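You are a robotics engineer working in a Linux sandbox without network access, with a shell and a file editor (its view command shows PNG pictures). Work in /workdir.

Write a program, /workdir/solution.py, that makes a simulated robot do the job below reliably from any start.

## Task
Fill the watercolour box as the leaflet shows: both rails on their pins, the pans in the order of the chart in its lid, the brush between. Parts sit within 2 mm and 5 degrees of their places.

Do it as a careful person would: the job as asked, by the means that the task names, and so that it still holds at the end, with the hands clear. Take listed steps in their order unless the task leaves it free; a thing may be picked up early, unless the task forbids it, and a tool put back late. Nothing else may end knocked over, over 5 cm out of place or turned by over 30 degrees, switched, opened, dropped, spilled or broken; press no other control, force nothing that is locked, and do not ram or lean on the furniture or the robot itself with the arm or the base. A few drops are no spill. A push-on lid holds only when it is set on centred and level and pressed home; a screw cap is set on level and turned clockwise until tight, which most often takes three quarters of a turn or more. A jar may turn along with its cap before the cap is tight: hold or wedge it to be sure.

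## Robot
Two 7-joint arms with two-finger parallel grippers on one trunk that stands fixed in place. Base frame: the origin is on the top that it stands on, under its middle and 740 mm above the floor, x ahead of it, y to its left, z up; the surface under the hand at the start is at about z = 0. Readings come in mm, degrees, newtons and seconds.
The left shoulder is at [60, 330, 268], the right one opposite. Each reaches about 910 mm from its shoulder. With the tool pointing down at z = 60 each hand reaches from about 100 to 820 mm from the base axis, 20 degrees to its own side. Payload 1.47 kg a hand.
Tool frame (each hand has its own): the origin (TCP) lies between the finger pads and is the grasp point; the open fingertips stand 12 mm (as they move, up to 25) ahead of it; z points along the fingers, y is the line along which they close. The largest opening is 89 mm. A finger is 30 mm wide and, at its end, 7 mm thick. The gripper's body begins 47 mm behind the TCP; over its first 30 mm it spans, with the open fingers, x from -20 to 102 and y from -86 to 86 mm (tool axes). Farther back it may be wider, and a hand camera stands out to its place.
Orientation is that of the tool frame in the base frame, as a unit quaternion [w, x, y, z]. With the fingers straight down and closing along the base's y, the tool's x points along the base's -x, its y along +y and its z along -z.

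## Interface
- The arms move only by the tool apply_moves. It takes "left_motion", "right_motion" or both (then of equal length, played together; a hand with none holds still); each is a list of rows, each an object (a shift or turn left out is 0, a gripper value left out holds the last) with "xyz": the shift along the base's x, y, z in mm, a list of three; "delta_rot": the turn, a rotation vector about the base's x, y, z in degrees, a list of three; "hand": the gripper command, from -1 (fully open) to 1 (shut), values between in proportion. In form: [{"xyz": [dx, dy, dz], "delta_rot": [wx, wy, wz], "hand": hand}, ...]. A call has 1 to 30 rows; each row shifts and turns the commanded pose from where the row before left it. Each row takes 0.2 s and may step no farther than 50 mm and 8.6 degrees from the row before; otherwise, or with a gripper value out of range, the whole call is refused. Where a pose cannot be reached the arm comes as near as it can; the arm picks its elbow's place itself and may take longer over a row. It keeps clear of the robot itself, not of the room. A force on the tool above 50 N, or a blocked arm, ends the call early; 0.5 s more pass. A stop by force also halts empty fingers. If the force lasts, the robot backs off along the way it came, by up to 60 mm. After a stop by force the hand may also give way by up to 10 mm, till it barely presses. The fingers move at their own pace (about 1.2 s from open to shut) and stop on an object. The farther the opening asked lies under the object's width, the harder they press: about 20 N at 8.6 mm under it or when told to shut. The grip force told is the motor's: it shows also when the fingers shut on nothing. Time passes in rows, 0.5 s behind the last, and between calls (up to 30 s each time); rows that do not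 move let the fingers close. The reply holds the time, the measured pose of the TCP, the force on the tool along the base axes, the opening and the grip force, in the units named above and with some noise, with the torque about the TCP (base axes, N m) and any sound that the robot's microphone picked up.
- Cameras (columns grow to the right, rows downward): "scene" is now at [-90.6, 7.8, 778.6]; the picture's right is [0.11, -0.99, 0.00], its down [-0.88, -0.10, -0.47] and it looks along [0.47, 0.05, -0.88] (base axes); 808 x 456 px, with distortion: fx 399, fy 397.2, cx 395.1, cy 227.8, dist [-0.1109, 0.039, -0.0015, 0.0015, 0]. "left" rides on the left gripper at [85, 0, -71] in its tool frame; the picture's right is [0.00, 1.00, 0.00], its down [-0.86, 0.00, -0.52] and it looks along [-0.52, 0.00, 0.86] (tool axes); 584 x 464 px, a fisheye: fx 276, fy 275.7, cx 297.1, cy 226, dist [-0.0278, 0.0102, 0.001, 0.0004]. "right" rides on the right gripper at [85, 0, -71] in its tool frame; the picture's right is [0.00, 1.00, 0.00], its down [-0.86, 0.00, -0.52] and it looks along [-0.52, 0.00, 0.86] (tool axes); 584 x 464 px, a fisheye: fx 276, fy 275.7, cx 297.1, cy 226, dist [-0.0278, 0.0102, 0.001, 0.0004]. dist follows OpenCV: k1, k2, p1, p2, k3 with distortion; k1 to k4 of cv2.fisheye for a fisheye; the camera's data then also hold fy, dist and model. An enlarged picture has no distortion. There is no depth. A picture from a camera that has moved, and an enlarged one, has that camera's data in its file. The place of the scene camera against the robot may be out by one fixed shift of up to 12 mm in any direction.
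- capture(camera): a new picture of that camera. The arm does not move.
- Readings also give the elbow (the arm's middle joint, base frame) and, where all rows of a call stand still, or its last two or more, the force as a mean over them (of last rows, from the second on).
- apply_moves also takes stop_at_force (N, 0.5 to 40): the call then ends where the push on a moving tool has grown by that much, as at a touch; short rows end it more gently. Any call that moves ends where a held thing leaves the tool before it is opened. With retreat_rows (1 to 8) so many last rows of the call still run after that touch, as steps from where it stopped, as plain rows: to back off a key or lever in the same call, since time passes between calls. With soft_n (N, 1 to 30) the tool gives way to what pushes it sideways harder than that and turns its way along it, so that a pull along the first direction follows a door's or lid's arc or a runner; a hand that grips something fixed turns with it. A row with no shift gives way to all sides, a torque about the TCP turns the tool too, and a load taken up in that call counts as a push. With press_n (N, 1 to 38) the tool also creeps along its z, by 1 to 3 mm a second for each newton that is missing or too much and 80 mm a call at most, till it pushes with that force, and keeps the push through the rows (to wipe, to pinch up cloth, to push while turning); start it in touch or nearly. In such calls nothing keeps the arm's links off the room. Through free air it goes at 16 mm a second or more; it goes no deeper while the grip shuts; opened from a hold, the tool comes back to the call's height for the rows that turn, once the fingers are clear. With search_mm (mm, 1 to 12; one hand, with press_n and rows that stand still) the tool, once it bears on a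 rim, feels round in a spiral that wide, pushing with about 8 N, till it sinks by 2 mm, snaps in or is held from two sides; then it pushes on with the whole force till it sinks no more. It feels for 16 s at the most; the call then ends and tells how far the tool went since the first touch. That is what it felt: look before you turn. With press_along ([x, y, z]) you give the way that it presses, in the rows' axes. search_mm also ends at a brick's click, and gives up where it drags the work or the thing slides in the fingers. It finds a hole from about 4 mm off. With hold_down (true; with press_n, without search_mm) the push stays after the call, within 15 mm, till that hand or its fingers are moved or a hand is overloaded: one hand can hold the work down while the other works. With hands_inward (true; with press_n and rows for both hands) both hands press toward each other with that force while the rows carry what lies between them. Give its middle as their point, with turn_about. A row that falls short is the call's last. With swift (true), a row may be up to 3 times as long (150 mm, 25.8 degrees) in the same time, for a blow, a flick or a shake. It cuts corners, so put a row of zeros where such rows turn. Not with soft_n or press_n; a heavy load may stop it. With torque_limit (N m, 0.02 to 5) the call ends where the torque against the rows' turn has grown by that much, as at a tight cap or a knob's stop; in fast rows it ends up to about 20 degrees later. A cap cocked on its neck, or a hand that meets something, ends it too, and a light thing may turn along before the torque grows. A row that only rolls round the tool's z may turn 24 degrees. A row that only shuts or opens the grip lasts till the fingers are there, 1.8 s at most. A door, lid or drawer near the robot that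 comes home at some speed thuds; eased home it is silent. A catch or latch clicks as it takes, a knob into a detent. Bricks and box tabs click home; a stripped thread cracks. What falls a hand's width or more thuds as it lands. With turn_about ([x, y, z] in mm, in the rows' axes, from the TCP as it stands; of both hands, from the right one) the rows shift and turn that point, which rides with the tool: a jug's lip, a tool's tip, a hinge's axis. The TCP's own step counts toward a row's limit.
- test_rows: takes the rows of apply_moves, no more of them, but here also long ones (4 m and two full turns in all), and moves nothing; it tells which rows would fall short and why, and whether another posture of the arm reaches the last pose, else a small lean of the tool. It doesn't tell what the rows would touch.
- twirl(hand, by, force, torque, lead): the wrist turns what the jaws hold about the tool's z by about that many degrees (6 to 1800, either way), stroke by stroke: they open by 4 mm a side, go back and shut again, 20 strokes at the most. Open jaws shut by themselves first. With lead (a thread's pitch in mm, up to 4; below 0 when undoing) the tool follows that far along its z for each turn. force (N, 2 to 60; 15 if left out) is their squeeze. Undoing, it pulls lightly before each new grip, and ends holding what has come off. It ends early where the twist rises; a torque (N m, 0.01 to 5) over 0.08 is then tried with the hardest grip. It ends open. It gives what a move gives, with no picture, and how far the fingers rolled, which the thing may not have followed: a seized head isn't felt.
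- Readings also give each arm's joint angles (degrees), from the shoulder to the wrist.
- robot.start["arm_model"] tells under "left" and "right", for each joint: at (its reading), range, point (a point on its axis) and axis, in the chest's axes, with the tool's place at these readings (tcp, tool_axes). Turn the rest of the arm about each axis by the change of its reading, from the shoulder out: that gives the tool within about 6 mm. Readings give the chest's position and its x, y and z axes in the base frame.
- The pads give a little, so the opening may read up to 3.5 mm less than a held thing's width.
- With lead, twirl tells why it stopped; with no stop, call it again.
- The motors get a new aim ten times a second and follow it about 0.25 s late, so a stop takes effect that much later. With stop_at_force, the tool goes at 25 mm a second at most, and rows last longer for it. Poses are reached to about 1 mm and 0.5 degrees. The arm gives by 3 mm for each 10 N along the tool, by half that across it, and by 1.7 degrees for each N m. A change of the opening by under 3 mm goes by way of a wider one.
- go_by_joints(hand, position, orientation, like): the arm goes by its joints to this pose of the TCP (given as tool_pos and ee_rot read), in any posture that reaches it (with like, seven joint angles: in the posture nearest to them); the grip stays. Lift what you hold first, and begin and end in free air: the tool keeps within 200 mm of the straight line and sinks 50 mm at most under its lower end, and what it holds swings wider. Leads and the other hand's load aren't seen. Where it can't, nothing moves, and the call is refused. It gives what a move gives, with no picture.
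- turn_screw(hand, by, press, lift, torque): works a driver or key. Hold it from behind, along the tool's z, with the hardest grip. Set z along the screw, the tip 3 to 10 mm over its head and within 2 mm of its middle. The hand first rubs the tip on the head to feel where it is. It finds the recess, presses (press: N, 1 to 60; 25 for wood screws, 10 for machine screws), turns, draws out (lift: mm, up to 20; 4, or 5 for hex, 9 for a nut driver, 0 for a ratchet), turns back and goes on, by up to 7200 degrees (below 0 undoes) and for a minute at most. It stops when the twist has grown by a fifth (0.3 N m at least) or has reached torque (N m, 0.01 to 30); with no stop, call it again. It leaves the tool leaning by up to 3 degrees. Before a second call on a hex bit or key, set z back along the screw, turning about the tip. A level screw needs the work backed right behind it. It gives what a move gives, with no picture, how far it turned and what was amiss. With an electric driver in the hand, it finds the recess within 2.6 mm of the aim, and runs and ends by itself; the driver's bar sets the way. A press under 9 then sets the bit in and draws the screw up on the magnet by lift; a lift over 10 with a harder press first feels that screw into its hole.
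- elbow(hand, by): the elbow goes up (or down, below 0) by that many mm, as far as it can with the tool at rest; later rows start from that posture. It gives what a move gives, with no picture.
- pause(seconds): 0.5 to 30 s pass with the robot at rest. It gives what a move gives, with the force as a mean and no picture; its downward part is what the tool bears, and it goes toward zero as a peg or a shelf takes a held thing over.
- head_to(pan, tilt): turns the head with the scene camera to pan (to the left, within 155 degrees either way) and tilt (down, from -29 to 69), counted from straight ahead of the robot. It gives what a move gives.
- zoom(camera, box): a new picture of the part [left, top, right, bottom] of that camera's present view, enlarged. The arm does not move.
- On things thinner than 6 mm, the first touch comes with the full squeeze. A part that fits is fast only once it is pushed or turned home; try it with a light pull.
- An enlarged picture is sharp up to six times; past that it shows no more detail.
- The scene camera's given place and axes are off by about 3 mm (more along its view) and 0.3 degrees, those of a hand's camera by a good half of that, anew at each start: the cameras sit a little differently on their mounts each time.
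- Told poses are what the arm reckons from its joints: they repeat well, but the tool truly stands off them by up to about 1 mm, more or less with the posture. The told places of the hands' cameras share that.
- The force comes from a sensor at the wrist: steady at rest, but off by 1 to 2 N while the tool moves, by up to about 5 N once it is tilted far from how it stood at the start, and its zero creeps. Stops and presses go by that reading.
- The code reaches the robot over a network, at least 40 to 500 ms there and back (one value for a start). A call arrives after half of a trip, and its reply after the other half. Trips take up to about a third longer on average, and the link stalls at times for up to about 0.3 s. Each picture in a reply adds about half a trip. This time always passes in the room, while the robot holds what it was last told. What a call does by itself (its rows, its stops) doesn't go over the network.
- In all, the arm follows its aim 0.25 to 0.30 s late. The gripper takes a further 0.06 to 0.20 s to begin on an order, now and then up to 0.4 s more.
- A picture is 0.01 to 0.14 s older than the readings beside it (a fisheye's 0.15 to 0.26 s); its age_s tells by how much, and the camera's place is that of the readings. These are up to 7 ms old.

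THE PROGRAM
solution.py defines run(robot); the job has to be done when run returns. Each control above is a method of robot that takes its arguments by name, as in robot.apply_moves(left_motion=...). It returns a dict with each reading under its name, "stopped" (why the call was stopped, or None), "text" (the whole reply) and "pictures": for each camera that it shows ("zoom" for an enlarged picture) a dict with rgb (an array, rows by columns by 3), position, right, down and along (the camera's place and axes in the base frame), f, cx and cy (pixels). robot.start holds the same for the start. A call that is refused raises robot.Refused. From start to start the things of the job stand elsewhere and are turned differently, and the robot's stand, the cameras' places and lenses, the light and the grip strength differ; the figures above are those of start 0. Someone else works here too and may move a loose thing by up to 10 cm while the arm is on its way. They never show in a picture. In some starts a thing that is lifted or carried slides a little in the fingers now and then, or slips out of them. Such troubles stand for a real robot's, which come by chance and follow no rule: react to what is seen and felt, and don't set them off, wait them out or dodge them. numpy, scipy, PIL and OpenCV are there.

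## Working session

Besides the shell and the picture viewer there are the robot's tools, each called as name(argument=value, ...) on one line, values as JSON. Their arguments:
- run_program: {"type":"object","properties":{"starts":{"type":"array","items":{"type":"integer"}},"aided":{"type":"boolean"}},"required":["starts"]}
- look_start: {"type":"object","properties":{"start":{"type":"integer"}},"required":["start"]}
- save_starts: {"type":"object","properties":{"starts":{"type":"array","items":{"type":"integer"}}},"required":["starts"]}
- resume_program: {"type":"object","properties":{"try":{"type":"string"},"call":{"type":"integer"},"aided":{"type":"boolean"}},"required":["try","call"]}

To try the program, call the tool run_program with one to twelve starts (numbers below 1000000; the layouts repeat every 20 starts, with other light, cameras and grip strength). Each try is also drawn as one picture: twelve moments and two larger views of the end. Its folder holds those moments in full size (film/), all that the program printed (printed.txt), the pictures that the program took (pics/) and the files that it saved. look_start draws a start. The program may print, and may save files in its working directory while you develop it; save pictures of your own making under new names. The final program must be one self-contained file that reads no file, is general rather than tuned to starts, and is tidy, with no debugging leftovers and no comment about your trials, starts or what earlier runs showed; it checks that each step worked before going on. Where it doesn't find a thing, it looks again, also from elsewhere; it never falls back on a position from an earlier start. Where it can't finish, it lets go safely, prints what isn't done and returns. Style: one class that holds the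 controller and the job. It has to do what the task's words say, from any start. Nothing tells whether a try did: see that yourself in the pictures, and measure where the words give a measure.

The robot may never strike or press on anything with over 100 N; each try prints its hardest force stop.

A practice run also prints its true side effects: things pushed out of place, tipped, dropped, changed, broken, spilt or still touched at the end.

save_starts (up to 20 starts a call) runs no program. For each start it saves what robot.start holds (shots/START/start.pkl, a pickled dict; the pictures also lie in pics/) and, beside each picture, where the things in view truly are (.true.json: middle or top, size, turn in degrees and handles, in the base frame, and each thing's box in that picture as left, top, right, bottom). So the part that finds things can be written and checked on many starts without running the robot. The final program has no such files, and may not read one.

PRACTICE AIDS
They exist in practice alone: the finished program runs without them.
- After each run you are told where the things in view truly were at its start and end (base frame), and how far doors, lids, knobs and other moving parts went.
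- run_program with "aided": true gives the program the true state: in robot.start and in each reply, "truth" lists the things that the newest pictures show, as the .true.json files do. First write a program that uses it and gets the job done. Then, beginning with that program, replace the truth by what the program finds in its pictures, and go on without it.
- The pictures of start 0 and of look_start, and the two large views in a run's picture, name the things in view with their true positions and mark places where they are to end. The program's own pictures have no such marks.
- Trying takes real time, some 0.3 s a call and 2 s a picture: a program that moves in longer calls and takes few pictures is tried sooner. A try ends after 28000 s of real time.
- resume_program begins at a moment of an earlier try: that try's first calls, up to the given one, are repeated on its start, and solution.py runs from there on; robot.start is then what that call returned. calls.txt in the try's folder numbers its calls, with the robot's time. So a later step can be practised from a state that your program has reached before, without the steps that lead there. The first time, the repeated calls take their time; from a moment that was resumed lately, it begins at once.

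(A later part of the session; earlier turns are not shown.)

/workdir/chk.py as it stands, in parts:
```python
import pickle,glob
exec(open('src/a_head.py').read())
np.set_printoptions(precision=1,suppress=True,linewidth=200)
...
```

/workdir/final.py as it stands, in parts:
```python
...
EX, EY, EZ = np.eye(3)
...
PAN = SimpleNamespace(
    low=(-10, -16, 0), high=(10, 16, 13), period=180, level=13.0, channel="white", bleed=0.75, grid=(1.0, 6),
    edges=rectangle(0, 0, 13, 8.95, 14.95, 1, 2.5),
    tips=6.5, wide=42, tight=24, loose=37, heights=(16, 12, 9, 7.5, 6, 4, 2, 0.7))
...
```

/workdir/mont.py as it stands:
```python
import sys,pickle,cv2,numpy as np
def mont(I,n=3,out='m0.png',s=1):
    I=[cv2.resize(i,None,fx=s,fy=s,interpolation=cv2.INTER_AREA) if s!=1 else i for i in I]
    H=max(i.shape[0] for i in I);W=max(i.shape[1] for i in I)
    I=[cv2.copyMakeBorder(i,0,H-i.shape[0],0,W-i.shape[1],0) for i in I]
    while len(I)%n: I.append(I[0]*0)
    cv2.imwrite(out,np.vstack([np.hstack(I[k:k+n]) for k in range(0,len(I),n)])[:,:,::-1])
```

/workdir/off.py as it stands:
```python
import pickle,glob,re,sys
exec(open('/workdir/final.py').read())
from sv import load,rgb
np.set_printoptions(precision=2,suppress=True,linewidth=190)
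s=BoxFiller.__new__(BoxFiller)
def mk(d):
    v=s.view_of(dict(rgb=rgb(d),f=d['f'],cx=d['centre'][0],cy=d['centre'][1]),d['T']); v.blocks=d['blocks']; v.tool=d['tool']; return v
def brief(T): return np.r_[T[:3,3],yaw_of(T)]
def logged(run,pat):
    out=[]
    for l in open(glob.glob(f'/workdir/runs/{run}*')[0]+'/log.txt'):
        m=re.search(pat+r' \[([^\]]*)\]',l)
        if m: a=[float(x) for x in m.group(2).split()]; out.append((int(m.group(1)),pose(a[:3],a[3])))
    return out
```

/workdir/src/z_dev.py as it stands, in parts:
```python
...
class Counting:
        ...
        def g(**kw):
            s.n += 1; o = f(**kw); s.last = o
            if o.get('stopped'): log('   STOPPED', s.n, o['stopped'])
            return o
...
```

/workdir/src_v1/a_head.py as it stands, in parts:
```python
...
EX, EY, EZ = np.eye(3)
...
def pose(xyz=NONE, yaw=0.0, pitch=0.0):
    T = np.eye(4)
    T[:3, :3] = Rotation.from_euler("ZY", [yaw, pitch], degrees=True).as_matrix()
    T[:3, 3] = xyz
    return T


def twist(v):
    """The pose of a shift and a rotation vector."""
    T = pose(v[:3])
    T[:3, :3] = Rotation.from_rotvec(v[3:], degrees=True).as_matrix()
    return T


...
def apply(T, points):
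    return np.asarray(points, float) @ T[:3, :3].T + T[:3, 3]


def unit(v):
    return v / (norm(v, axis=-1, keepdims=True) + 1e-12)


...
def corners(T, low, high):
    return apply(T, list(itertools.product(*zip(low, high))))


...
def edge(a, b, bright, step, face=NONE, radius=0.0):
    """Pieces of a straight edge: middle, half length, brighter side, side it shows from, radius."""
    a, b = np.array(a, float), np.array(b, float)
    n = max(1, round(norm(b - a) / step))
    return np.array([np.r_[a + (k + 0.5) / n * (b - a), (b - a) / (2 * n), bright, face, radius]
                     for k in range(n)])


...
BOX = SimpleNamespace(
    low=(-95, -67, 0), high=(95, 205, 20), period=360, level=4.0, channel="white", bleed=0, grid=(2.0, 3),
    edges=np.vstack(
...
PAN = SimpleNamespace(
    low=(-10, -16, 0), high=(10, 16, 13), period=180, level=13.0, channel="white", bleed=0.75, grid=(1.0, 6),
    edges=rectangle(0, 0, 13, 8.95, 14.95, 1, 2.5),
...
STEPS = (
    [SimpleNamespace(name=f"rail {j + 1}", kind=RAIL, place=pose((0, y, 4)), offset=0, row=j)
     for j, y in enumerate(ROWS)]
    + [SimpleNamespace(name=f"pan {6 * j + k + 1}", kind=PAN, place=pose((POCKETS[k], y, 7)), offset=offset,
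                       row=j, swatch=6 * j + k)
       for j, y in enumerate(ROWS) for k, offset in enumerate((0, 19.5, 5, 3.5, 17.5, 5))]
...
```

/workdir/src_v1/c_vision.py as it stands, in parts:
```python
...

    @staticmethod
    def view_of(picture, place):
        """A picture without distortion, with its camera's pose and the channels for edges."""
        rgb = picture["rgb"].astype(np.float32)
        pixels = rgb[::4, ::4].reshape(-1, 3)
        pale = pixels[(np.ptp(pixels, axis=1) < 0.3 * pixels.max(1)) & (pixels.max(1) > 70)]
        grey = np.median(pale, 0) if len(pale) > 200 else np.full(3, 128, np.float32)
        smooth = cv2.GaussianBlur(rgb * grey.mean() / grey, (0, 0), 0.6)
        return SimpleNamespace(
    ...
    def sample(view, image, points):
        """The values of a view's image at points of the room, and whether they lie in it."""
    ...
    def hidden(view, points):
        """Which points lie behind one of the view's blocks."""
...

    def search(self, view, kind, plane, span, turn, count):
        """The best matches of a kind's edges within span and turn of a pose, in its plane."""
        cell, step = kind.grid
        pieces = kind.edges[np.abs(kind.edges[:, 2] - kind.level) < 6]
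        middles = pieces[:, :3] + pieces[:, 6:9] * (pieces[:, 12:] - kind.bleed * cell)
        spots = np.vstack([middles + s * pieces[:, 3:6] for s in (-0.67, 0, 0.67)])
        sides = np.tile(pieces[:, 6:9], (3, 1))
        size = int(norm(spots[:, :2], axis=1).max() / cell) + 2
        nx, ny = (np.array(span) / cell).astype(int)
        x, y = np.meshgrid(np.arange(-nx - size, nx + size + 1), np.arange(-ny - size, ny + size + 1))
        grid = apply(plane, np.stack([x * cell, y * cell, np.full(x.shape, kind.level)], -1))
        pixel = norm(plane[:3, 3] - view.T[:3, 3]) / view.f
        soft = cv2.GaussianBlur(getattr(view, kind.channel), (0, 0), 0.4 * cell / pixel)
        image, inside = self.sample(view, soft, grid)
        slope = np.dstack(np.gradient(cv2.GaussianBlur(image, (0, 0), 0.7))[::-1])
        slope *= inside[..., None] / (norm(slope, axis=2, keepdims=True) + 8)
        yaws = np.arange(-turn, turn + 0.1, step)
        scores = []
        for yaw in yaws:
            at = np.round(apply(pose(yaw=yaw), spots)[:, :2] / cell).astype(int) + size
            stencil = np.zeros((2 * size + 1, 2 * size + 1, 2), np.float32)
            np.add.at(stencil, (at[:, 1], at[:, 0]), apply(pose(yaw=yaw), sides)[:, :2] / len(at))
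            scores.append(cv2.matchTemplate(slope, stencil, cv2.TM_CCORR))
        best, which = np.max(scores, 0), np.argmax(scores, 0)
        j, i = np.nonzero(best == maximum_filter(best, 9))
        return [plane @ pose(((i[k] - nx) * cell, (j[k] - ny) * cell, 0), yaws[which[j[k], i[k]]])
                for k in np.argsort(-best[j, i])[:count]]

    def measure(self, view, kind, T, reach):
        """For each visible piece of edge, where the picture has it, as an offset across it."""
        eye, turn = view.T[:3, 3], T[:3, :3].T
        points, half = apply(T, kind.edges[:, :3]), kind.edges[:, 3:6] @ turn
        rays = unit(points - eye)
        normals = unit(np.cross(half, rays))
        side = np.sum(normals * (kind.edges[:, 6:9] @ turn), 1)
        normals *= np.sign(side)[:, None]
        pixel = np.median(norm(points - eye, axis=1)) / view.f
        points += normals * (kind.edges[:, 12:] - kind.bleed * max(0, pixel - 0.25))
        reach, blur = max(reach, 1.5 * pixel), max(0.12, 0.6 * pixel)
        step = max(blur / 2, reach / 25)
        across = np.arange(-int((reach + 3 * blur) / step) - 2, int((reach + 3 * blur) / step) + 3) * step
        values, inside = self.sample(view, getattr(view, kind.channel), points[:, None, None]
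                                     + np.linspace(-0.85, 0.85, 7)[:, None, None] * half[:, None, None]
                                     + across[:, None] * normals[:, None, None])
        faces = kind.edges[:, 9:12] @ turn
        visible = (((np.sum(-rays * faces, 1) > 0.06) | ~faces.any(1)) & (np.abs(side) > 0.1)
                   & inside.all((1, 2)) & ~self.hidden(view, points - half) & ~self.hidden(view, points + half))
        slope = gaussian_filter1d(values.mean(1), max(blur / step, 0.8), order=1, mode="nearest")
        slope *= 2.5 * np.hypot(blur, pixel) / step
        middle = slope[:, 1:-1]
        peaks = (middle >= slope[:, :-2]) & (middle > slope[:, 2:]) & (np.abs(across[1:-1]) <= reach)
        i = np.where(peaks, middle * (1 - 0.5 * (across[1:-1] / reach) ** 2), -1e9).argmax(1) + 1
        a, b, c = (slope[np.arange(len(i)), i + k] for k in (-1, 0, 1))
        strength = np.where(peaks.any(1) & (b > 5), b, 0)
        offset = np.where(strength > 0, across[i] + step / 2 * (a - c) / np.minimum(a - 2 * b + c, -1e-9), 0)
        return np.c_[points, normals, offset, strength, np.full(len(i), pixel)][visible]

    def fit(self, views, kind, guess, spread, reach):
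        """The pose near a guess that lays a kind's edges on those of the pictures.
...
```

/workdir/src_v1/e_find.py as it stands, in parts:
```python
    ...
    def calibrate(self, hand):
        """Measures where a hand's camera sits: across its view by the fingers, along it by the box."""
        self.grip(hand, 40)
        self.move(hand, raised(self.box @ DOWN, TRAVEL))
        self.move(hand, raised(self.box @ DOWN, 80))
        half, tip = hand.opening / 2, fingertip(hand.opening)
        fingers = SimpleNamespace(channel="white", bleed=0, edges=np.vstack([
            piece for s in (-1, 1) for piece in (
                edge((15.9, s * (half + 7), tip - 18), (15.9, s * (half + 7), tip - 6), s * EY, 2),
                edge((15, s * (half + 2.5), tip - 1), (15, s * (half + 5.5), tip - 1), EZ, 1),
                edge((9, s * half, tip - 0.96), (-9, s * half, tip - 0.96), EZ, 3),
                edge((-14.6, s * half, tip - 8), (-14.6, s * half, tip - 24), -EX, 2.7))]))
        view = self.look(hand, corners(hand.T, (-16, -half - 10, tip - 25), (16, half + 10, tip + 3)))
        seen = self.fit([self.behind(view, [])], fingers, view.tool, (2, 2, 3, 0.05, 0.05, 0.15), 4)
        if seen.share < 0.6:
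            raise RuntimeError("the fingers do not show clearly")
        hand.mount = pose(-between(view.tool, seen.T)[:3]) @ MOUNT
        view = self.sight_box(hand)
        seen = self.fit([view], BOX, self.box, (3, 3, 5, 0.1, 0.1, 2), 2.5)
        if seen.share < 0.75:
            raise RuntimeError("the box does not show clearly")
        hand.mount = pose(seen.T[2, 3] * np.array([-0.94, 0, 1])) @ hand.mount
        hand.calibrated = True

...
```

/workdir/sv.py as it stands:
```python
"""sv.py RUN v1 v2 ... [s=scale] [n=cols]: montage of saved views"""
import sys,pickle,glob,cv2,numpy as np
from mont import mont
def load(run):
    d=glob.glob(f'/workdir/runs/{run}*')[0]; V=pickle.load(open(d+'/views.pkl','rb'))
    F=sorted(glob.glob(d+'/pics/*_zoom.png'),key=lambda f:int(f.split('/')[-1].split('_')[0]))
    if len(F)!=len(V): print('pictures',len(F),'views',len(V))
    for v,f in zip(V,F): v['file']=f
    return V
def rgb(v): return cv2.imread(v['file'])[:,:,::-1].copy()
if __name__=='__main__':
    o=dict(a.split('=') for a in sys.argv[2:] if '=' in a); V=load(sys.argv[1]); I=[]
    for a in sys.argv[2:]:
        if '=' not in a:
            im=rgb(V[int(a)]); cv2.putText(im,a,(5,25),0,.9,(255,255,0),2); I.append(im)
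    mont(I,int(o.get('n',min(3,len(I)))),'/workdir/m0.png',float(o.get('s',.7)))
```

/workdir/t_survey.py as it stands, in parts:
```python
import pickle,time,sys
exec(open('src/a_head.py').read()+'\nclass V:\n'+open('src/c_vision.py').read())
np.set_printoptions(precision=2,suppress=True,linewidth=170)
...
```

View /workdir/m0.png

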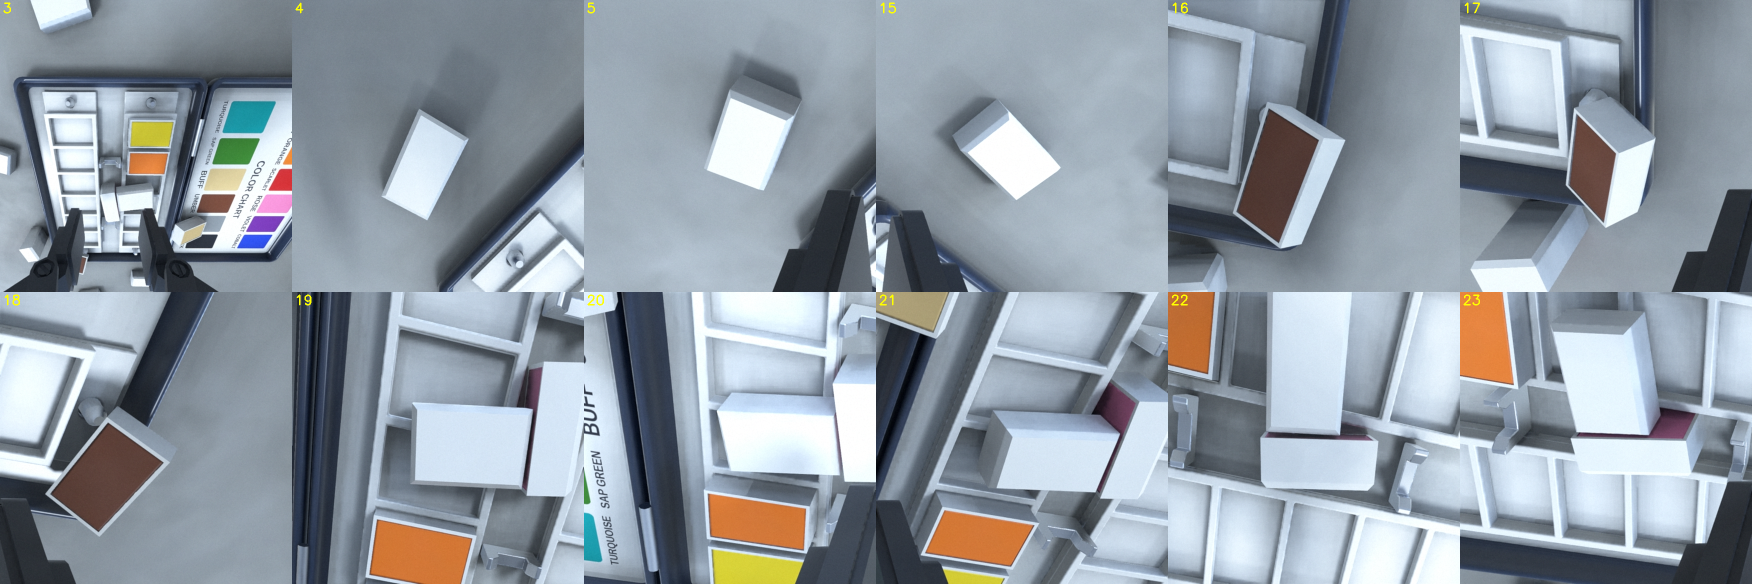

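```bash
cd /workdir; python3 - <<'E'
t=open('sv.py').read()
t=t.replace("    if len(F)!=len(V): print('pictures',len(F),'views',len(V))\n","    F=F[len(F)-len(V):]\n")
open('sv.py','w').write(t)
p='src/c_vision.py'; t=open(p).read()
old=t[t.index("        eye, turn = view.T[:3, 3], T[:3, :3].T\n"):t.index("        pixel = np.median(norm(points - eye")]
new='''        eye, turn = view.T[:3, 3], T[:3, :3].T
        pieces = self.facing(kind, apply(inv(T), eye))
        points, half = apply(T, pieces[:, :3]), pieces[:, 3:6] @ turn
        normals = unit(np.cross(half, points - eye))
        side = np.sum(normals * (pieces[:, 6:9] @ turn), 1) + 2 * kind.blank
        normals *= np.sign(side)[:, None]
'''
t=t.replace(old,new)
t=t.replace("points += normals * (kind.edges[:, 12:]","points += normals * (pieces[:, 12:]")
old=t[t.index("        faces = kind.edges[:, 9:12] @ turn\n"):t.index("        middle = slope[:, 1:-1]")]
new='''        visible = ((np.abs(side) > 0.1) & inside.all((1, 2))
                   & ~self.hidden(view, points - half) & ~self.hidden(view, points + half))
        slope = gaussian_filter1d(values.mean(1), max(blur / step, 0.8), order=1, mode="nearest")
        slope = (np.abs(slope) if kind.blank else slope) * 2.5 * np.hypot(blur, pixel) / step
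'''
t=t.replace(old,new)
t=t.replace('''    def search(self, view''','''    @staticmethod
    def facing(kind, eye):
        """The pieces of a kind's edges that face an eye, given in the part's frame."""
        rays, faces = unit(eye - kind.edges[:, :3]), kind.edges[:, 9:12]
        shown = (np.sum(rays * faces, 1) > 0.06) | ~faces.any(1)
        return kind.edges[shown | kind.blank & (np.sum(rays * kind.edges[:, 6:9], 1) > 0.06)]

    def search(self, view''')
open(p,'w').write(t)
p='src/a_head.py'; t=open(p).read()
t=t.replace('bleed=0, grid','bleed=0, blank=False, grid').replace('bleed=0.75, grid','bleed=0.75, blank=False, grid')
open(p,'w').write(t)
p='src/e_find.py'; t=open(p).read()
t=t.replace('channel="white", bleed=0, edges','channel="white", bleed=0, blank=False, edges')
open(p,'w').write(t)
E
./mk.sh
cat > tum.py <<'E'
from off import *
import time
def cuboid(size):
    half=np.array(size)/2; I=np.eye(3)
    edges=np.vstack([edge(mid-(half[k]-1)*I[k], mid+(half[k]-1)*I[k], a*I[i], 3.5, face=b*I[j])
        for i,j,k in ((0,1,2),(1,2,0),(2,0,1)) for a in (-1,1) for b in (-1,1)
        for mid in [a*half[i]*I[i]+b*half[j]*I[j]+half[2]*EZ]])
    return SimpleNamespace(low=(-half[0],-half[1],0),high=(half[0],half[1],size[2]),channel='white',bleed=0,blank=True,edges=edges)
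LYING=[cuboid(z) for z in ((20,32,13),(13,32,20),(13,20,32))]
def tumble(self, views, spot, count=12):
    """The likeliest poses of a pan that lies anyhow near a spot."""
    reach, size = 30, 26
    x, y = np.meshgrid(*[np.arange(-reach - size, reach + size + 1)] * 2)
    middle = np.r_[spot[:2], 18]
    shifts = np.array(list(itertools.product(range(-18, 19), range(-18, 19), range(-12, 17, 2))))
    sights = []
    for view in views:
        image, inside = self.sample(view, cv2.GaussianBlur(view.white, (0, 0), 2), middle + np.dstack([x, y, 0 * x]))
        slope = np.tensordot((1j, 1), np.gradient(image), 1)
        lines = slope ** 2 / (np.abs(slope) ** 2 + C2) * inside
        slant = view.T[:3, 3] - middle
        flat = np.array([1, 1j, -(slant[0] + 1j * slant[1]) / slant[2]])
        at = np.clip(np.round(np.c_[(shifts @ flat).imag, (shifts @ flat).real]).astype(int) + reach, 0, 2 * reach)
        sights.append((view, cv2.GaussianBlur(np.dstack([lines.real, lines.imag]).astype(np.float32), (0, 0), BL), flat, at))
    found = []
    for kind in LYING:
        for yaw, a, b in itertools.product(range(0, 180, 12), *[range(-48, 49, 12)] * 2):
            if np.hypot(a, b) > 50: continue
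            T = pose(middle, yaw) @ twist([0, 0, 0, a, b, 0]) @ pose(-kind.high[2] / 2 * EZ)
            score = 0
            for view, lines, flat, at in sights:
                pieces = self.facing(kind, apply(inv(T), view.T[:3, 3]))
                spots, half = (apply(T, pieces[:, :3]) - middle) @ flat, pieces[:, 3:6] @ T[:3, :3].T @ flat
                stencil = np.zeros((2 * size + 1, 2 * size + 1), np.complex64)
                np.add.at(stencil, (np.round(spots.imag).astype(int) + size, np.round(spots.real).astype(int) + size), -half ** 2 / (np.abs(half) + 1e-6))
                score = score + cv2.matchTemplate(lines, np.dstack([stencil.real, stencil.imag]), cv2.TM_CCORR)[tuple(at.T)]
            score = np.where(corners(T, kind.low, kind.high)[:, 2].min() + shifts[:, 2] > -3, score, 0)
            found.append((score.max(), kind, pose(shifts[score.argmax()]) @ T))
    return sorted(found, key=lambda f: -f[0])[:count]
C2=9; BL=0.8
def draw(v,kind,T,col=(255,0,0),im=None):
    im=v.rgb.astype(np.uint8).copy() if im is None else im
    for p in s.facing(kind,apply(inv(T),v.T[:3,3])):
        q=apply(inv(v.T)@T,[p[:3]-p[3:6]*.6,p[:3]+p[3:6]*.6]); u=(q[:,:2]/q[:,2:]*v.f+v.centre)*8
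        cv2.line(im,tuple(int(x) for x in u[0]),tuple(int(x) for x in u[1]),col,2,cv2.LINE_AA,3)
    return im
if __name__=='__main__':
    from mont import mont
    I=[];R={}
    for run in sys.argv[1:]:
        V=load(run); D=pickle.load(open(glob.glob(f'runs/{run}*')[0]+'/spots.pkl','rb'))
        for spot,n in D['spots']:
            views=[mk(V[i]) for i in n]; t=time.time()
            for v in views: v.blocks=v.blocks+[(D['box']@st.place,st.kind.low,st.kind.high) for st in STEPS[2:4]]
            c=tumble(s,views,spot); t1=time.time()-t
            fits=[(s.fit(views,k,T,(3,3,3,8,8,8),2.5),k,sc,i) for i,(sc,k,T) in enumerate(c)]
            fits.sort(key=lambda f:-f[0].count*f[0].share)
            f,k,sc,i=fits[0]; R[run,n[0]]=(LYING.index(k) if False else [id(x) for x in LYING].index(id(k)),f.T)
            print(run,n[0],f'{t1:.1f}s rank {i} sc {sc:.0f} top {c[0][0]:.0f}',k.high,apply(f.T,k.high[2]/2*EZ),f'tilt {np.degrees(np.arccos(f.T[2,2])):.0f} share {f.share:.2f} n {f.count}',[round(x[0].share,2) for x in fits[1:5]])
            I.append(draw(views[1],k,f.T)[100:484,100:484])
    mont(I,7,'m0.png',.62); pickle.dump(R,open('tum.pkl','wb'))
E
python3 tum.py 023 024 025
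```

```text
792 ../final.py
023 3 10.5s rank 0 sc 144 top 144 (np.float64(10.0), np.float64(16.0), 13) [303.61 213.25   4.29] tilt 1 share 0.76 n 90 [np.float64(0.76), np.float64(0.76), np.float64(0.62), np.float64(0.63)]
023 6 11.0s rank 0 sc 125 top 125 (np.float64(10.0), np.float64(16.0), 13) [213.89 131.66   4.5 ] tilt 1 share 0.82 n 97 [np.float64(0.81), np.float64(0.81), np.float64(0.79), np.float64(0.74)]
023 9 10.4s rank 0 sc 101 top 101 (np.float64(6.5), np.float64(10.0), 32) [213.61  33.73  16.11] tilt 0 share 0.86 n 89 [np.float64(0.59), np.float64(0.6), np.float64(0.59), np.float64(0.55)]
023 12 10.6s rank 0 sc 120 top 120 (np.float64(10.0), np.float64(16.0), 13) [326.14 -68.29   5.59] tilt 5 share 0.81 n 89 [np.float64(0.81), np.float64(0.81), np.float64(0.74), np.float64(0.75)]
023 15 10.6s rank 9 sc 100 top 122 (np.float64(10.0), np.float64(16.0), 13) [248.42   0.86  17.67] tilt 37 share 0.63 n 89 [np.float64(0.62), np.float64(0.62), np.float64(0.62), np.float64(0.62)]
023 18 10.5s rank 3 sc 123 top 138 (np.float64(10.0), np.float64(16.0), 13) [329.83  75.06  16.55] tilt 1 share 0.82 n 107 [np.float64(0.82), np.float64(0.61), np.float64(0.61), np.float64(0.6)]
023 21 10.6s rank 8 sc 96 top 116 (np.float64(10.0), np.float64(16.0), 13) [330.57  75.12  16.52] tilt 1 share 0.81 n 100 [np.float64(0.66), np.float64(0.65), np.float64(0.65), np.float64(0.57)]
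023 24 10.2s rank 5 sc 110 top 121 (np.float64(10.0), np.float64(16.0), 13) [380.71  23.58  16.94] tilt 26 share 0.80 n 106 [np.float64(0.78), np.float64(0.74), np.float64(0.73), np.float64(0.74)]
024 3 10.5s rank 5 sc 117 top 133 (np.float64(10.0), np.float64(16.0), 13) [269.65 -50.54  15.55] tilt 43 share 0.69 n 106 [np.float64(0.68), np.float64(0.67), np.float64(0.66), np.float64(0.65)]
024 6 11.0s rank 11 sc 103 top 142 (np.float64(10.0), np.float64(16.0), 13) [266.75  15.91  18.01] tilt 9 share 0.63 n 92 [np.float64(0.63), np.float64(0.62), np.float64(0.62), np.float64(0.61)]
024 9 10.4s rank 11 sc 104 top 124 (np.float64(6.5), np.float64(16.0), 20) [178.46   8.84   9.74] tilt 1 share 0.69 n 77 [np.float64(0.67), np.float64(0.67), np.float64(0.64), np.float64(0.6)]
024 12 10.5s rank 0 sc 148 top 148 (np.float64(10.0), np.float64(16.0), 13) [234.48 140.37   6.69] tilt 5 share 0.70 n 99 [np.float64(0.7), np.float64(0.7), np.float64(0.64), np.float64(0.58)]
024 15 10.5s rank 1 sc 141 top 158 (np.float64(10.0), np.float64(16.0), 13) [328.68  -4.02  18.65] tilt 4 share 0.62 n 80 [np.float64(0.6), np.float64(0.58), np.float64(0.58), np.float64(0.57)]
024 18 10.5s rank 0 sc 141 top 141 (np.float64(10.0), np.float64(16.0), 13) [233.59  65.18  17.32] tilt 16 share 0.67 n 89 [np.float64(0.65), np.float64(0.63), np.float64(0.63), np.float64(0.63)]
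024 21 10.2s rank 4 sc 109 top 124 (np.float64(6.5), np.float64(16.0), 20) [293.55  41.12  19.48] tilt 13 share 0.61 n 89 [np.float64(0.65), np.float64(0.63), np.float64(0.63), np.float64(0.53)]
024 24 10.0s rank 0 sc 167 top 167 (np.float64(10.0), np.float64(16.0), 13) [224.91 -52.14  16.79] tilt 27 share 0.71 n 109 [np.float64(0.67), np.float64(0.67), np.float64(0.61), np.float64(0.62)]
025 3 9.9s rank 7 sc 99 top 109 (np.float64(6.5), np.float64(16.0), 20) [275.13 -48.43   8.86] tilt 2 share 0.78 n 98 [np.float64(0.74), np.float64(0.74), np.float64(0.73), np.float64(0.71)]
025 6 10.1s rank 0 sc 114 top 114 (np.float64(10.0), np.float64(16.0), 13) [295.66  35.42  25.71] tilt 5 share 0.69 n 92 [np.float64(0.64), np.float64(0.61), np.float64(0.52), np.float64(0.47)]
025 9 10.1s rank 4 sc 121 top 132 (np.float64(10.0), np.float64(16.0), 13) [193.77  20.77   4.44] tilt 2 share 0.73 n 86 [np.float64(0.71), np.float64(0.7), np.float64(0.7), np.float64(0.69)]
025 12 10.2s rank 0 sc 132 top 132 (np.float64(10.0), np.float64(16.0), 13) [331.17 -60.81   4.99] tilt 3 share 0.71 n 92 [np.float64(0.71), np.float64(0.71), np.float64(0.71), np.float64(0.71)]
025 15 10.1s rank 1 sc 120 top 120 (np.float64(10.0), np.float64(16.0), 13) [281.15 196.88   4.28] tilt 1 share 0.78 n 113 [np.float64(0.78), np.float64(0.78), np.float64(0.78), np.float64(0.78)]
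025 18 10.7s rank 1 sc 119 top 130 (np.float64(6.5), np.float64(16.0), 20) [322.34  77.35  21.24] tilt 16 share 0.77 n 101 [np.float64(0.76), np.float64(0.76), np.float64(0.76), np.float64(0.46)]
025 21 10.3s rank 7 sc 105 top 123 (np.float64(10.0), np.float64(16.0), 13) [189.89  99.92   4.28] tilt 3 share 0.73 n 89 [np.float64(0.72), np.float64(0.72), np.float64(0.72), np.float64(0.72)]
025 24 10.1s rank 5 sc 112 top 125 (np.float64(10.0), np.float64(16.0), 13) [263.39  90.25  18.88] tilt 3 share 0.68 n 89 [np.float64(0.68), np.float64(0.68), np.float64(0.62), np.float64(0.61)]
025 27 9.5s rank 11 sc 107 top 149 (np.float64(10.0), np.float64(16.0), 13) [253.14 -14.43  17.57] tilt 34 share 0.72 n 105 [np.float64(0.7), np.float64(0.7), np.float64(0.7), np.float64(0.7)]
```

View /workdir/m0.png

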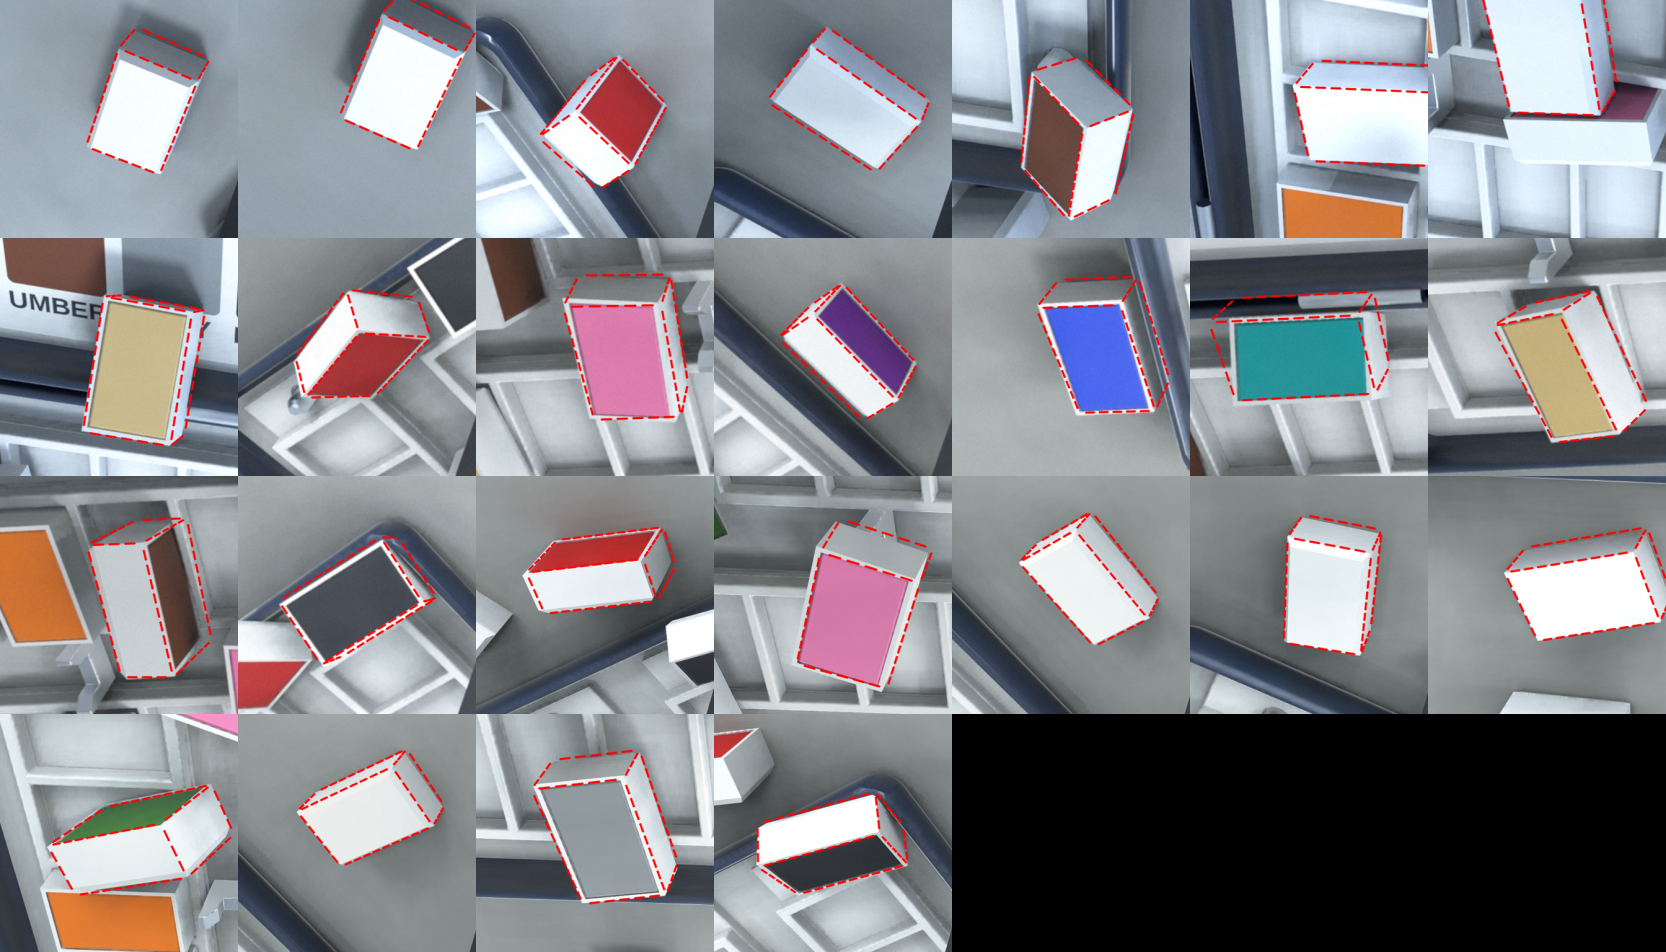

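```bash
cd /workdir; cat > tum2.py <<'E'
from off import *
import time
from tum import draw
def shell(cz,cx):
    P=[]
    for out, along, half, span in ((EX, EY, 10, 15), (EY, EX, 16, 9)):
        for s_ in (-1, 1):
            o=s_*out; bevel=unit(cz*o-cx*EZ)
            for inset,z,one,other in ((1.05,13,EZ,EZ),(0,13,EZ,o),(0,cz,o,bevel),(cx,0,bevel,-EZ)):
                P.append(edge((half-inset)*o+z*EZ-(span-inset)*along,(half-inset)*o+z*EZ+(span-inset)*along,one,3.5,face=other))
    P+=[edge((10*a,16*b,cz+.5),(10*a,16*b,12.5),a*EX,3.5,face=b*EY) for a in (-1,1) for b in (-1,1)]
    return SimpleNamespace(low=PAN.low,high=PAN.high,channel='white',bleed=0,blank=True,edges=np.vstack(P))
FALLEN=shell(2.2,1.2)
def tumble(self, views, spot, count=20):
    reach, size = 30, 26
    x, y = np.meshgrid(*[np.arange(-reach - size, reach + size + 1)] * 2)
    middle = np.r_[spot[:2], 18]
    shifts = np.array(list(itertools.product(range(-18, 19), range(-18, 19), range(-12, 17, 2))))
    sights = []
    for view in views:
        image, inside = self.sample(view, cv2.GaussianBlur(view.white, (0, 0), 2), middle + np.dstack([x, y, 0 * x]))
        slope = np.tensordot((1j, 1), np.gradient(image), 1)
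        lines = slope ** 2 / (np.abs(slope) ** 2 + C2) * inside
        slant = view.T[:3, 3] - middle
        flat = np.array([1, 1j, -(slant[0] + 1j * slant[1]) / slant[2]])
        at = np.clip(np.round(np.c_[(shifts @ flat).imag, (shifts @ flat).real]).astype(int) + reach, 0, 2 * reach)
        sights.append((view, cv2.GaussianBlur(np.dstack([lines.real, lines.imag]).astype(np.float32), (0, 0), BL), flat, at@(2*reach+1,1)))
    found = []; kind=FALLEN
    for k, spin in itertools.product(range(180), range(0, 180, 15)):
            T = pose(middle, 137.5 * k, np.degrees(np.arccos(1 - k / 89.5))) @ pose(-6.5 * EZ, spin)
            score = 0
            for view, lines, flat, at in sights:
                pieces = self.facing(kind, apply(inv(T), view.T[:3, 3]))
                spots, half = (apply(T, pieces[:, :3]) - middle) @ flat, pieces[:, 3:6] @ T[:3, :3].T @ flat
                stencil = np.zeros((2 * size + 1, 2 * size + 1), np.complex64)
                np.add.at(stencil, (np.round(spots.imag).astype(int) + size, np.round(spots.real).astype(int) + size), -half ** 2 / (np.abs(half) + 1e-6))
                score = score + cv2.matchTemplate(lines, np.dstack([stencil.real, stencil.imag]), cv2.TM_CCORR).ravel()[at]
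            score = np.where(corners(T, kind.low, kind.high)[:, 2].min() + shifts[:, 2] > -4, score, 0)
            found.append((score.max(), pose(shifts[score.argmax()]) @ T))
    return sorted(found, key=lambda f: -f[0])[:count]
C2=9; BL=0.8
def cases():
    for run in ('023','024','025'):
        V=load(run); D=pickle.load(open(glob.glob(f'runs/{run}*')[0]+'/spots.pkl','rb'))
        for spot,n in D['spots']:
            views=[mk(V[i]) for i in n]
            for v in views: v.blocks=v.blocks+[(D['box']@st.place,st.kind.low,st.kind.high) for st in STEPS[2:4]]
            yield (run,n[0]),spot,views,D['box']
if __name__=='__main__':
    R0=pickle.load(open('tum.pkl','rb'))
    inv_=[(views,R0[key][1]@pose(13*EZ)@twist([0,0,0,180,0,0])@pose(-2*EZ)) for key,spot,views,box in cases() if key in (('023',3),('023',6),('023',12),('025',9),('025',12),('025',15),('025',21))]
    for cz in (1.5,2,2.5,3):
        print(cz,[round(float(np.mean([s.fit(v,shell(cz,cx),T,(3,3,3,8,8,8),2).share for v,T in inv_])),2) for cx in (.6,.9,1.2,1.5,2)])
E
python3 tum2.py
```

```text
1.5 [0.59, 0.65, 0.75, 0.76, 0.59]
2 [0.59, 0.64, 0.8, 0.76, 0.58]
2.5 [0.61, 0.64, 0.78, 0.72, 0.55]
3 [0.61, 0.61, 0.7, 0.69, 0.55]
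```

```bash
cd /workdir; sed -i 's/^FALLEN=shell(2.2,1.2)/FALLEN=shell(2.1,1.3)/' tum2.py; cat > tum3.py <<'E'
from tum2 import *
from mont import mont
I=[];R={}
for key,spot,views,box in cases():
    t=time.time(); c=tumble(s,views,spot); t1=time.time()-t
    fits=[(s.fit(views,FALLEN,T@flip,(3,3,3,8,8,8),2.5),sc,i,j) for i,(sc,T) in enumerate(c) for j,flip in enumerate((pose(),twist([0,0,13,180,0,0])))]
    fits.sort(key=lambda f:-f[0].count*f[0].share)
    f,sc,i,j=fits[0]; R[key]=f.T
    same=lambda g: norm(apply(g.T,6.5*EZ)-apply(f.T,6.5*EZ))<1.5 and g.T[:3,2]@f.T[:3,2]>.99
    first=min(x[2] for x in fits if same(x[0])); nsame=sum(same(x[0]) for x in fits); rival=next((x[0] for x in fits if not same(x[0])),f)
    print(key,f'{t1:.0f}+{time.time()-t-t1:.0f}s first {first} same {nsame} sc {sc:.0f} top {c[0][0]:.0f}',apply(f.T,6.5*EZ),f'tilt {np.degrees(np.arccos(f.T[2,2])):.0f} share {f.share:.2f} n {f.count} rival {rival.share:.2f} {rival.count}')
    I.append(draw(views[1],FALLEN,f.T)[100:484,100:484])
mont(I,7,'m0.png',.62); pickle.dump(R,open('tum3.pkl','wb'))
E
python3 tum3.py
```

```text
('023', 3) 7+1s first 0 same 17 sc 188 top 242 [303.64 213.29   6.06] tilt 180 share 0.90 n 159 rival 0.70 137
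('023', 6) 6+1s first 0 same 19 sc 222 top 222 [214.02 131.63   6.39] tilt 179 share 0.88 n 154 rival 0.68 133
('023', 9) 7+1s first 0 same 2 sc 130 top 146 [213.87  33.67  15.98] tilt 90 share 0.88 n 132 rival 0.62 86
('023', 12) 7+1s first 0 same 19 sc 226 top 226 [325.98 -68.83   6.65] tilt 180 share 0.77 n 130 rival 0.65 123
('023', 15) 7+1s first 0 same 16 sc 146 top 205 [248.46   0.29  17.82] tilt 33 share 0.71 n 165 rival 0.57 103
('023', 18) 7+1s first 0 same 15 sc 221 top 221 [329.94  74.98  18.54] tilt 180 share 0.79 n 142 rival 0.58 115
('023', 21) 7+1s first 9 same 1 sc 164 top 203 [306.59  71.52  13.87] tilt 90 share 0.77 n 189 rival 0.92 155
('023', 24) 7+1s first 0 same 18 sc 228 top 228 [380.65  23.62  16.94] tilt 27 share 0.98 n 206 rival 0.89 175
('024', 3) 7+1s first 0 same 7 sc 203 top 263 [269.3  -51.06  16.16] tilt 41 share 0.85 n 219 rival 0.55 134
('024', 6) 7+1s first 0 same 19 sc 179 top 251 [266.92  15.8   18.32] tilt 0 share 0.81 n 169 rival 0.65 119
('024', 9) 7+1s first 1 same 8 sc 181 top 204 [178.52   8.82   9.53] tilt 90 share 0.76 n 126 rival 0.54 80
('024', 12) 8+1s first 0 same 15 sc 179 top 248 [234.97 140.8    6.42] tilt 1 share 0.85 n 176 rival 0.61 135
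('024', 15) 8+1s first 0 same 12 sc 245 top 261 [324.59  -4.38  17.39] tilt 31 share 0.91 n 181 rival 0.72 136
('024', 18) 8+1s first 0 same 14 sc 188 top 206 [234.71  64.54  18.32] tilt 19 share 0.83 n 181 rival 0.73 135
('024', 21) 8+1s first 0 same 9 sc 147 top 183 [293.61  42.41  19.82] tilt 90 share 0.84 n 149 rival 0.52 115
('024', 24) 8+1s first 0 same 13 sc 248 top 278 [225.05 -51.55  16.54] tilt 25 share 0.83 n 181 rival 0.71 155
('025', 3) 7+1s first 0 same 9 sc 169 top 179 [275.3  -48.8   10.12] tilt 90 share 0.85 n 175 rival 0.52 103
('025', 6) 8+1s first 1 same 5 sc 146 top 178 [296.4   35.78  26.48] tilt 0 share 0.90 n 187 rival 0.65 123
('025', 9) 8+1s first 0 same 19 sc 190 top 230 [193.38  20.6    6.53] tilt 179 share 0.75 n 132 rival 0.62 121
('025', 12) 8+1s first 0 same 18 sc 241 top 241 [331.06 -60.9    6.65] tilt 179 share 0.85 n 156 rival 0.54 112
('025', 15) 8+1s first 0 same 19 sc 220 top 229 [281.07 196.76   6.46] tilt 179 share 0.79 n 153 rival 0.69 154
('025', 18) 8+1s first 9 same 3 sc 167 top 206 [322.36  77.24  21.33] tilt 96 share 0.88 n 190 rival 0.62 108
('025', 21) 8+1s first 0 same 19 sc 205 top 207 [189.82  99.74   6.13] tilt 180 share 0.74 n 133 rival 0.61 122
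('025', 24) 8+1s first 0 same 16 sc 218 top 218 [263.43  90.25  18.18] tilt 0 share 0.99 n 205 rival 0.80 146
('025', 27) 8+1s first 0 same 8 sc 171 top 243 [252.87 -14.63  17.99] tilt 31 share 0.89 n 213 rival 0.64 116
```

View /workdir/m0.png

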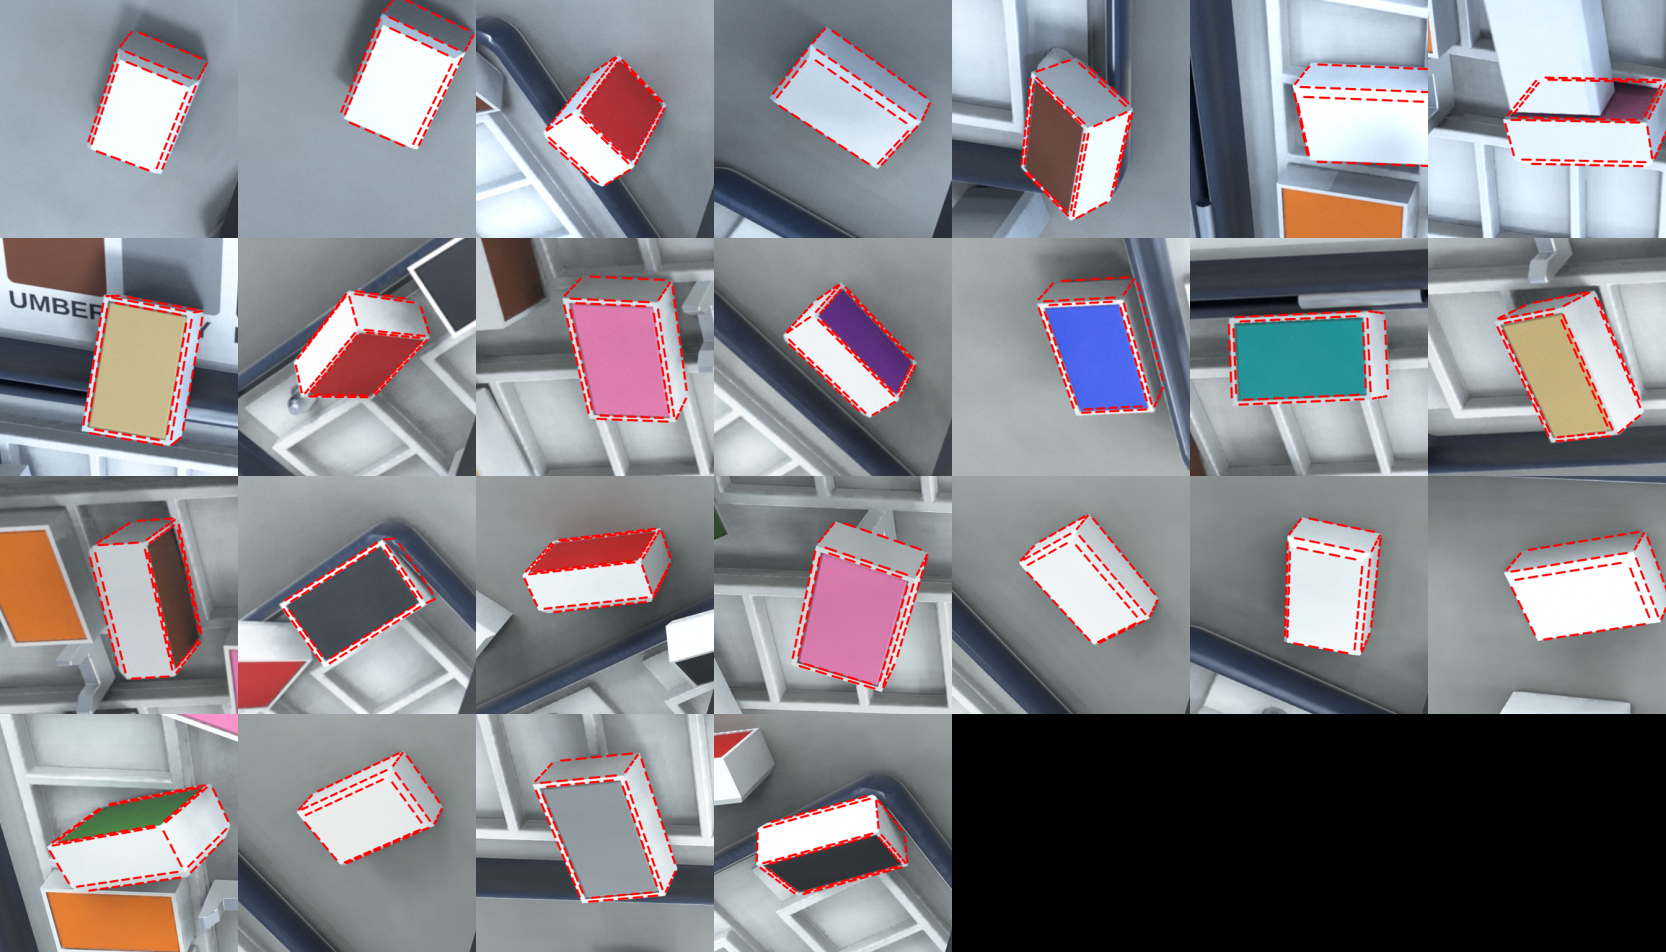

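```bash
cd /workdir; grep -n "== brush" -A14 runs/018_start9/log.txt | cut -c1-170;  grep -n "== brush" -A14 runs/018_start8/log.txt | cut -c1-170; grep -n "== brush" -A14 runs/018_start1/log.txt | cut -c1-170; python3 - <<'E'
from off import *
from mont import mont
def wire(im,v,T,lo,hi,col):
    C=corners(T,lo,hi); q=apply(inv(v.T),C); u=(q[:,:2]/q[:,2:]*v.f+v.centre)*8
    for a in range(8):
        for b in (1,2,4):
            if not a&b and (a&1): cv2.line(im,tuple(int(x) for x in u[a]),tuple(int(x) for x in u[a|b]),col,1,cv2.LINE_AA,3)
I=[]
for run,ns in (('023',(24,25,26)),('024',(15,16,17))):
    V=load(run); B=pickle.load(open(glob.glob(f'runs/{run}*')[0]+'/spots.pkl','rb'))['box']
    for n in ns:
        v=mk(V[n]); im=v.rgb.astype(np.uint8)
        wire(im,v,B,(10,63,0),(70,67,20),(255,0,0)); wire(im,v,B,(10,71,0),(70,75,12),(0,255,0))
        I.append(im)
mont(I,3,'m0.png',.9)
E
```

```text
276:== brush call 527 t 693
277-   box v89 True [265.17  36.67   0.   -86.27]
278-   loose brush 1 [(501, 318, -92)]
279-   plan left final [501.  318.5  12.  -92. ] grip [441.15  -1.49  38.34 -90.51   0.     0.  ] goal [265.17  36.67  12.   -86.27] -31.236673969141748
280-    grip 22.0 -> 22.1
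281-     match v90 brush [496.99 316.54  11.58 -92.39] d [ 2.1  -3.94 -0.42 -0.    0.07 -0.39] share 0.78 n 35
282-     match v91 brush [497.   316.61  11.66 -92.35] d [-0.08  0.    0.09 -0.    0.17  0.05] share 0.78 n 35
283-    descend c544 left 0.10 [ 0.21 -0.11 -0.1  -0.09 -0.24 -0.08] F [-1.07, -0.37, -0.3]
284-    grip 0.0 -> 8.8
285-     match v92 box [263.2   34.18  -0.16 -85.76] d [ 2.35 -2.13 -0.16  0.16  0.02  0.51] share 1.00 n 94
286-     held v92 [-0.57  0.08 -0.34 -0.01  0.62  0.22] share 1.00
287-     fit v[92] brush [265.14  37.78  31.73 -86.07] d [-0.51  0.06 -0.24 -0.    0.57  0.19] share 1.00 n 34 c 28
288-    descend c556 left 0.96 [ 0.06  0.16 -0.96  0.01 -0.16  0.03] F [-0.88, -0.54, -0.38]
289-    grip 12.5 -> 12.0
290-     match v93 box [263.14  34.01  -0.1  -85.76] d [ 0.17 -0.08 -0.1   0.16  0.03  0.  ] share 0.99 n 99
297:== brush call 568 t 691
298-   box v96 True [298.75  66.15   0.   -92.42]
299-   loose brush 1 [(499, 293, -89)]
300-   plan left final [499.5 293.   12.  -90. ] grip [441.05  -4.81  38.34  94.81   0.     0.  ] goal [298.75  66.15  12.   -92.42] 135.43818855809394
301-    grip 22.0 -> 22.1
302-     match v97 brush [504.32 295.69  11.75 -91.33] d [-2.69  4.82 -0.25  0.   -0.04 -1.33] share 1.00 n 45
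303-     match v98 brush [504.18 295.68  11.61 -91.31] d [ 0.01 -0.14 -0.14  0.   -0.03  0.02] share 1.00 n 45
304-    descend c585 left 0.15 [ 0.01 -0.18 -0.15  0.16 -0.   -0.09] F [-0.5, 0.62, -0.53]
305-    grip 0.0 -> 8.9
306-     match v99 box [303.84  68.79  -0.63 -92.42] d [-2.86  4.98 -0.63  0.23 -0.16 -0.  ] share 1.00 n 98
307-     held v99 [-0.24 -0.31  1.08  0.38  0.73 -0.34] share 0.84
308-     fit v[99] brush [298.63  66.75  31.87 -92.13] d [-0.18 -0.12  0.66  0.01  0.29 -0.11] share 0.84 n 31 c 10
309-    descend c597 left 1.31 [-0.33 -0.02 -1.31  0.    0.16  0.17] F [-0.38, 0.36, -0.52]
310-    grip 12.5 -> 11.9
311-     match v100 box [303.68  68.76  -0.35 -92.43] d [ 0.04 -0.16 -0.35  0.19 -0.16 -0.  ] share 0.99 n 113
285:== brush call 537 t 660
286-   box v92 True [272.15  60.8    0.   -89.23]
287-   loose brush 1 [(498, 227, -82)]
288-   plan left final [498. 227.  12. -82.] grip [449.95 -13.23  38.34 -68.77   0.     0.  ] goal [272.15  60.8   12.   -89.23] -37.4727410579049
289-    grip 22.0 -> 22.1
290-     match v93 brush [499.86 229.08  11.84 -81.27] d [-1.8   2.13 -0.16 -0.    0.02  0.73] share 0.69 n 31
291-     match v94 brush [499.53 229.26  12.16 -81.27] d [-0.22 -0.3   0.32 -0.    0.06  0.  ] share 0.82 n 37
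292-    descend c554 left -0.01 [ 0.47 -0.71  0.01  0.01 -0.16  0.22] F [-0.17, -0.39, 0.04]
293-    grip 0.0 -> 8.8
294-     match v95 box [274.8   61.61   0.06 -89.01] d [-0.77  2.66  0.06  0.34  0.07  0.22] share 1.00 n 84
295-     held v95 [-0.11  0.09 -1.35 -0.08  0.63 -0.07] share 0.94
296-     fit v[95] brush [272.15  60.69  30.51 -89.27] d [ 0.06  0.09 -1.06 -0.    0.49 -0.07] share 0.97 n 33 c 30
297-    descend c566 left 1.86 [ 0.19  0.11 -1.86  0.16  0.    0.1 ] F [-0.24, -0.57, 0.0]
298-    grip 12.5 -> 11.9
299-     match v96 box [274.53  61.32  -0.   -89.05] d [ 0.28 -0.28 -0.    0.34  0.04 -0.04] share 0.99 n 95
```

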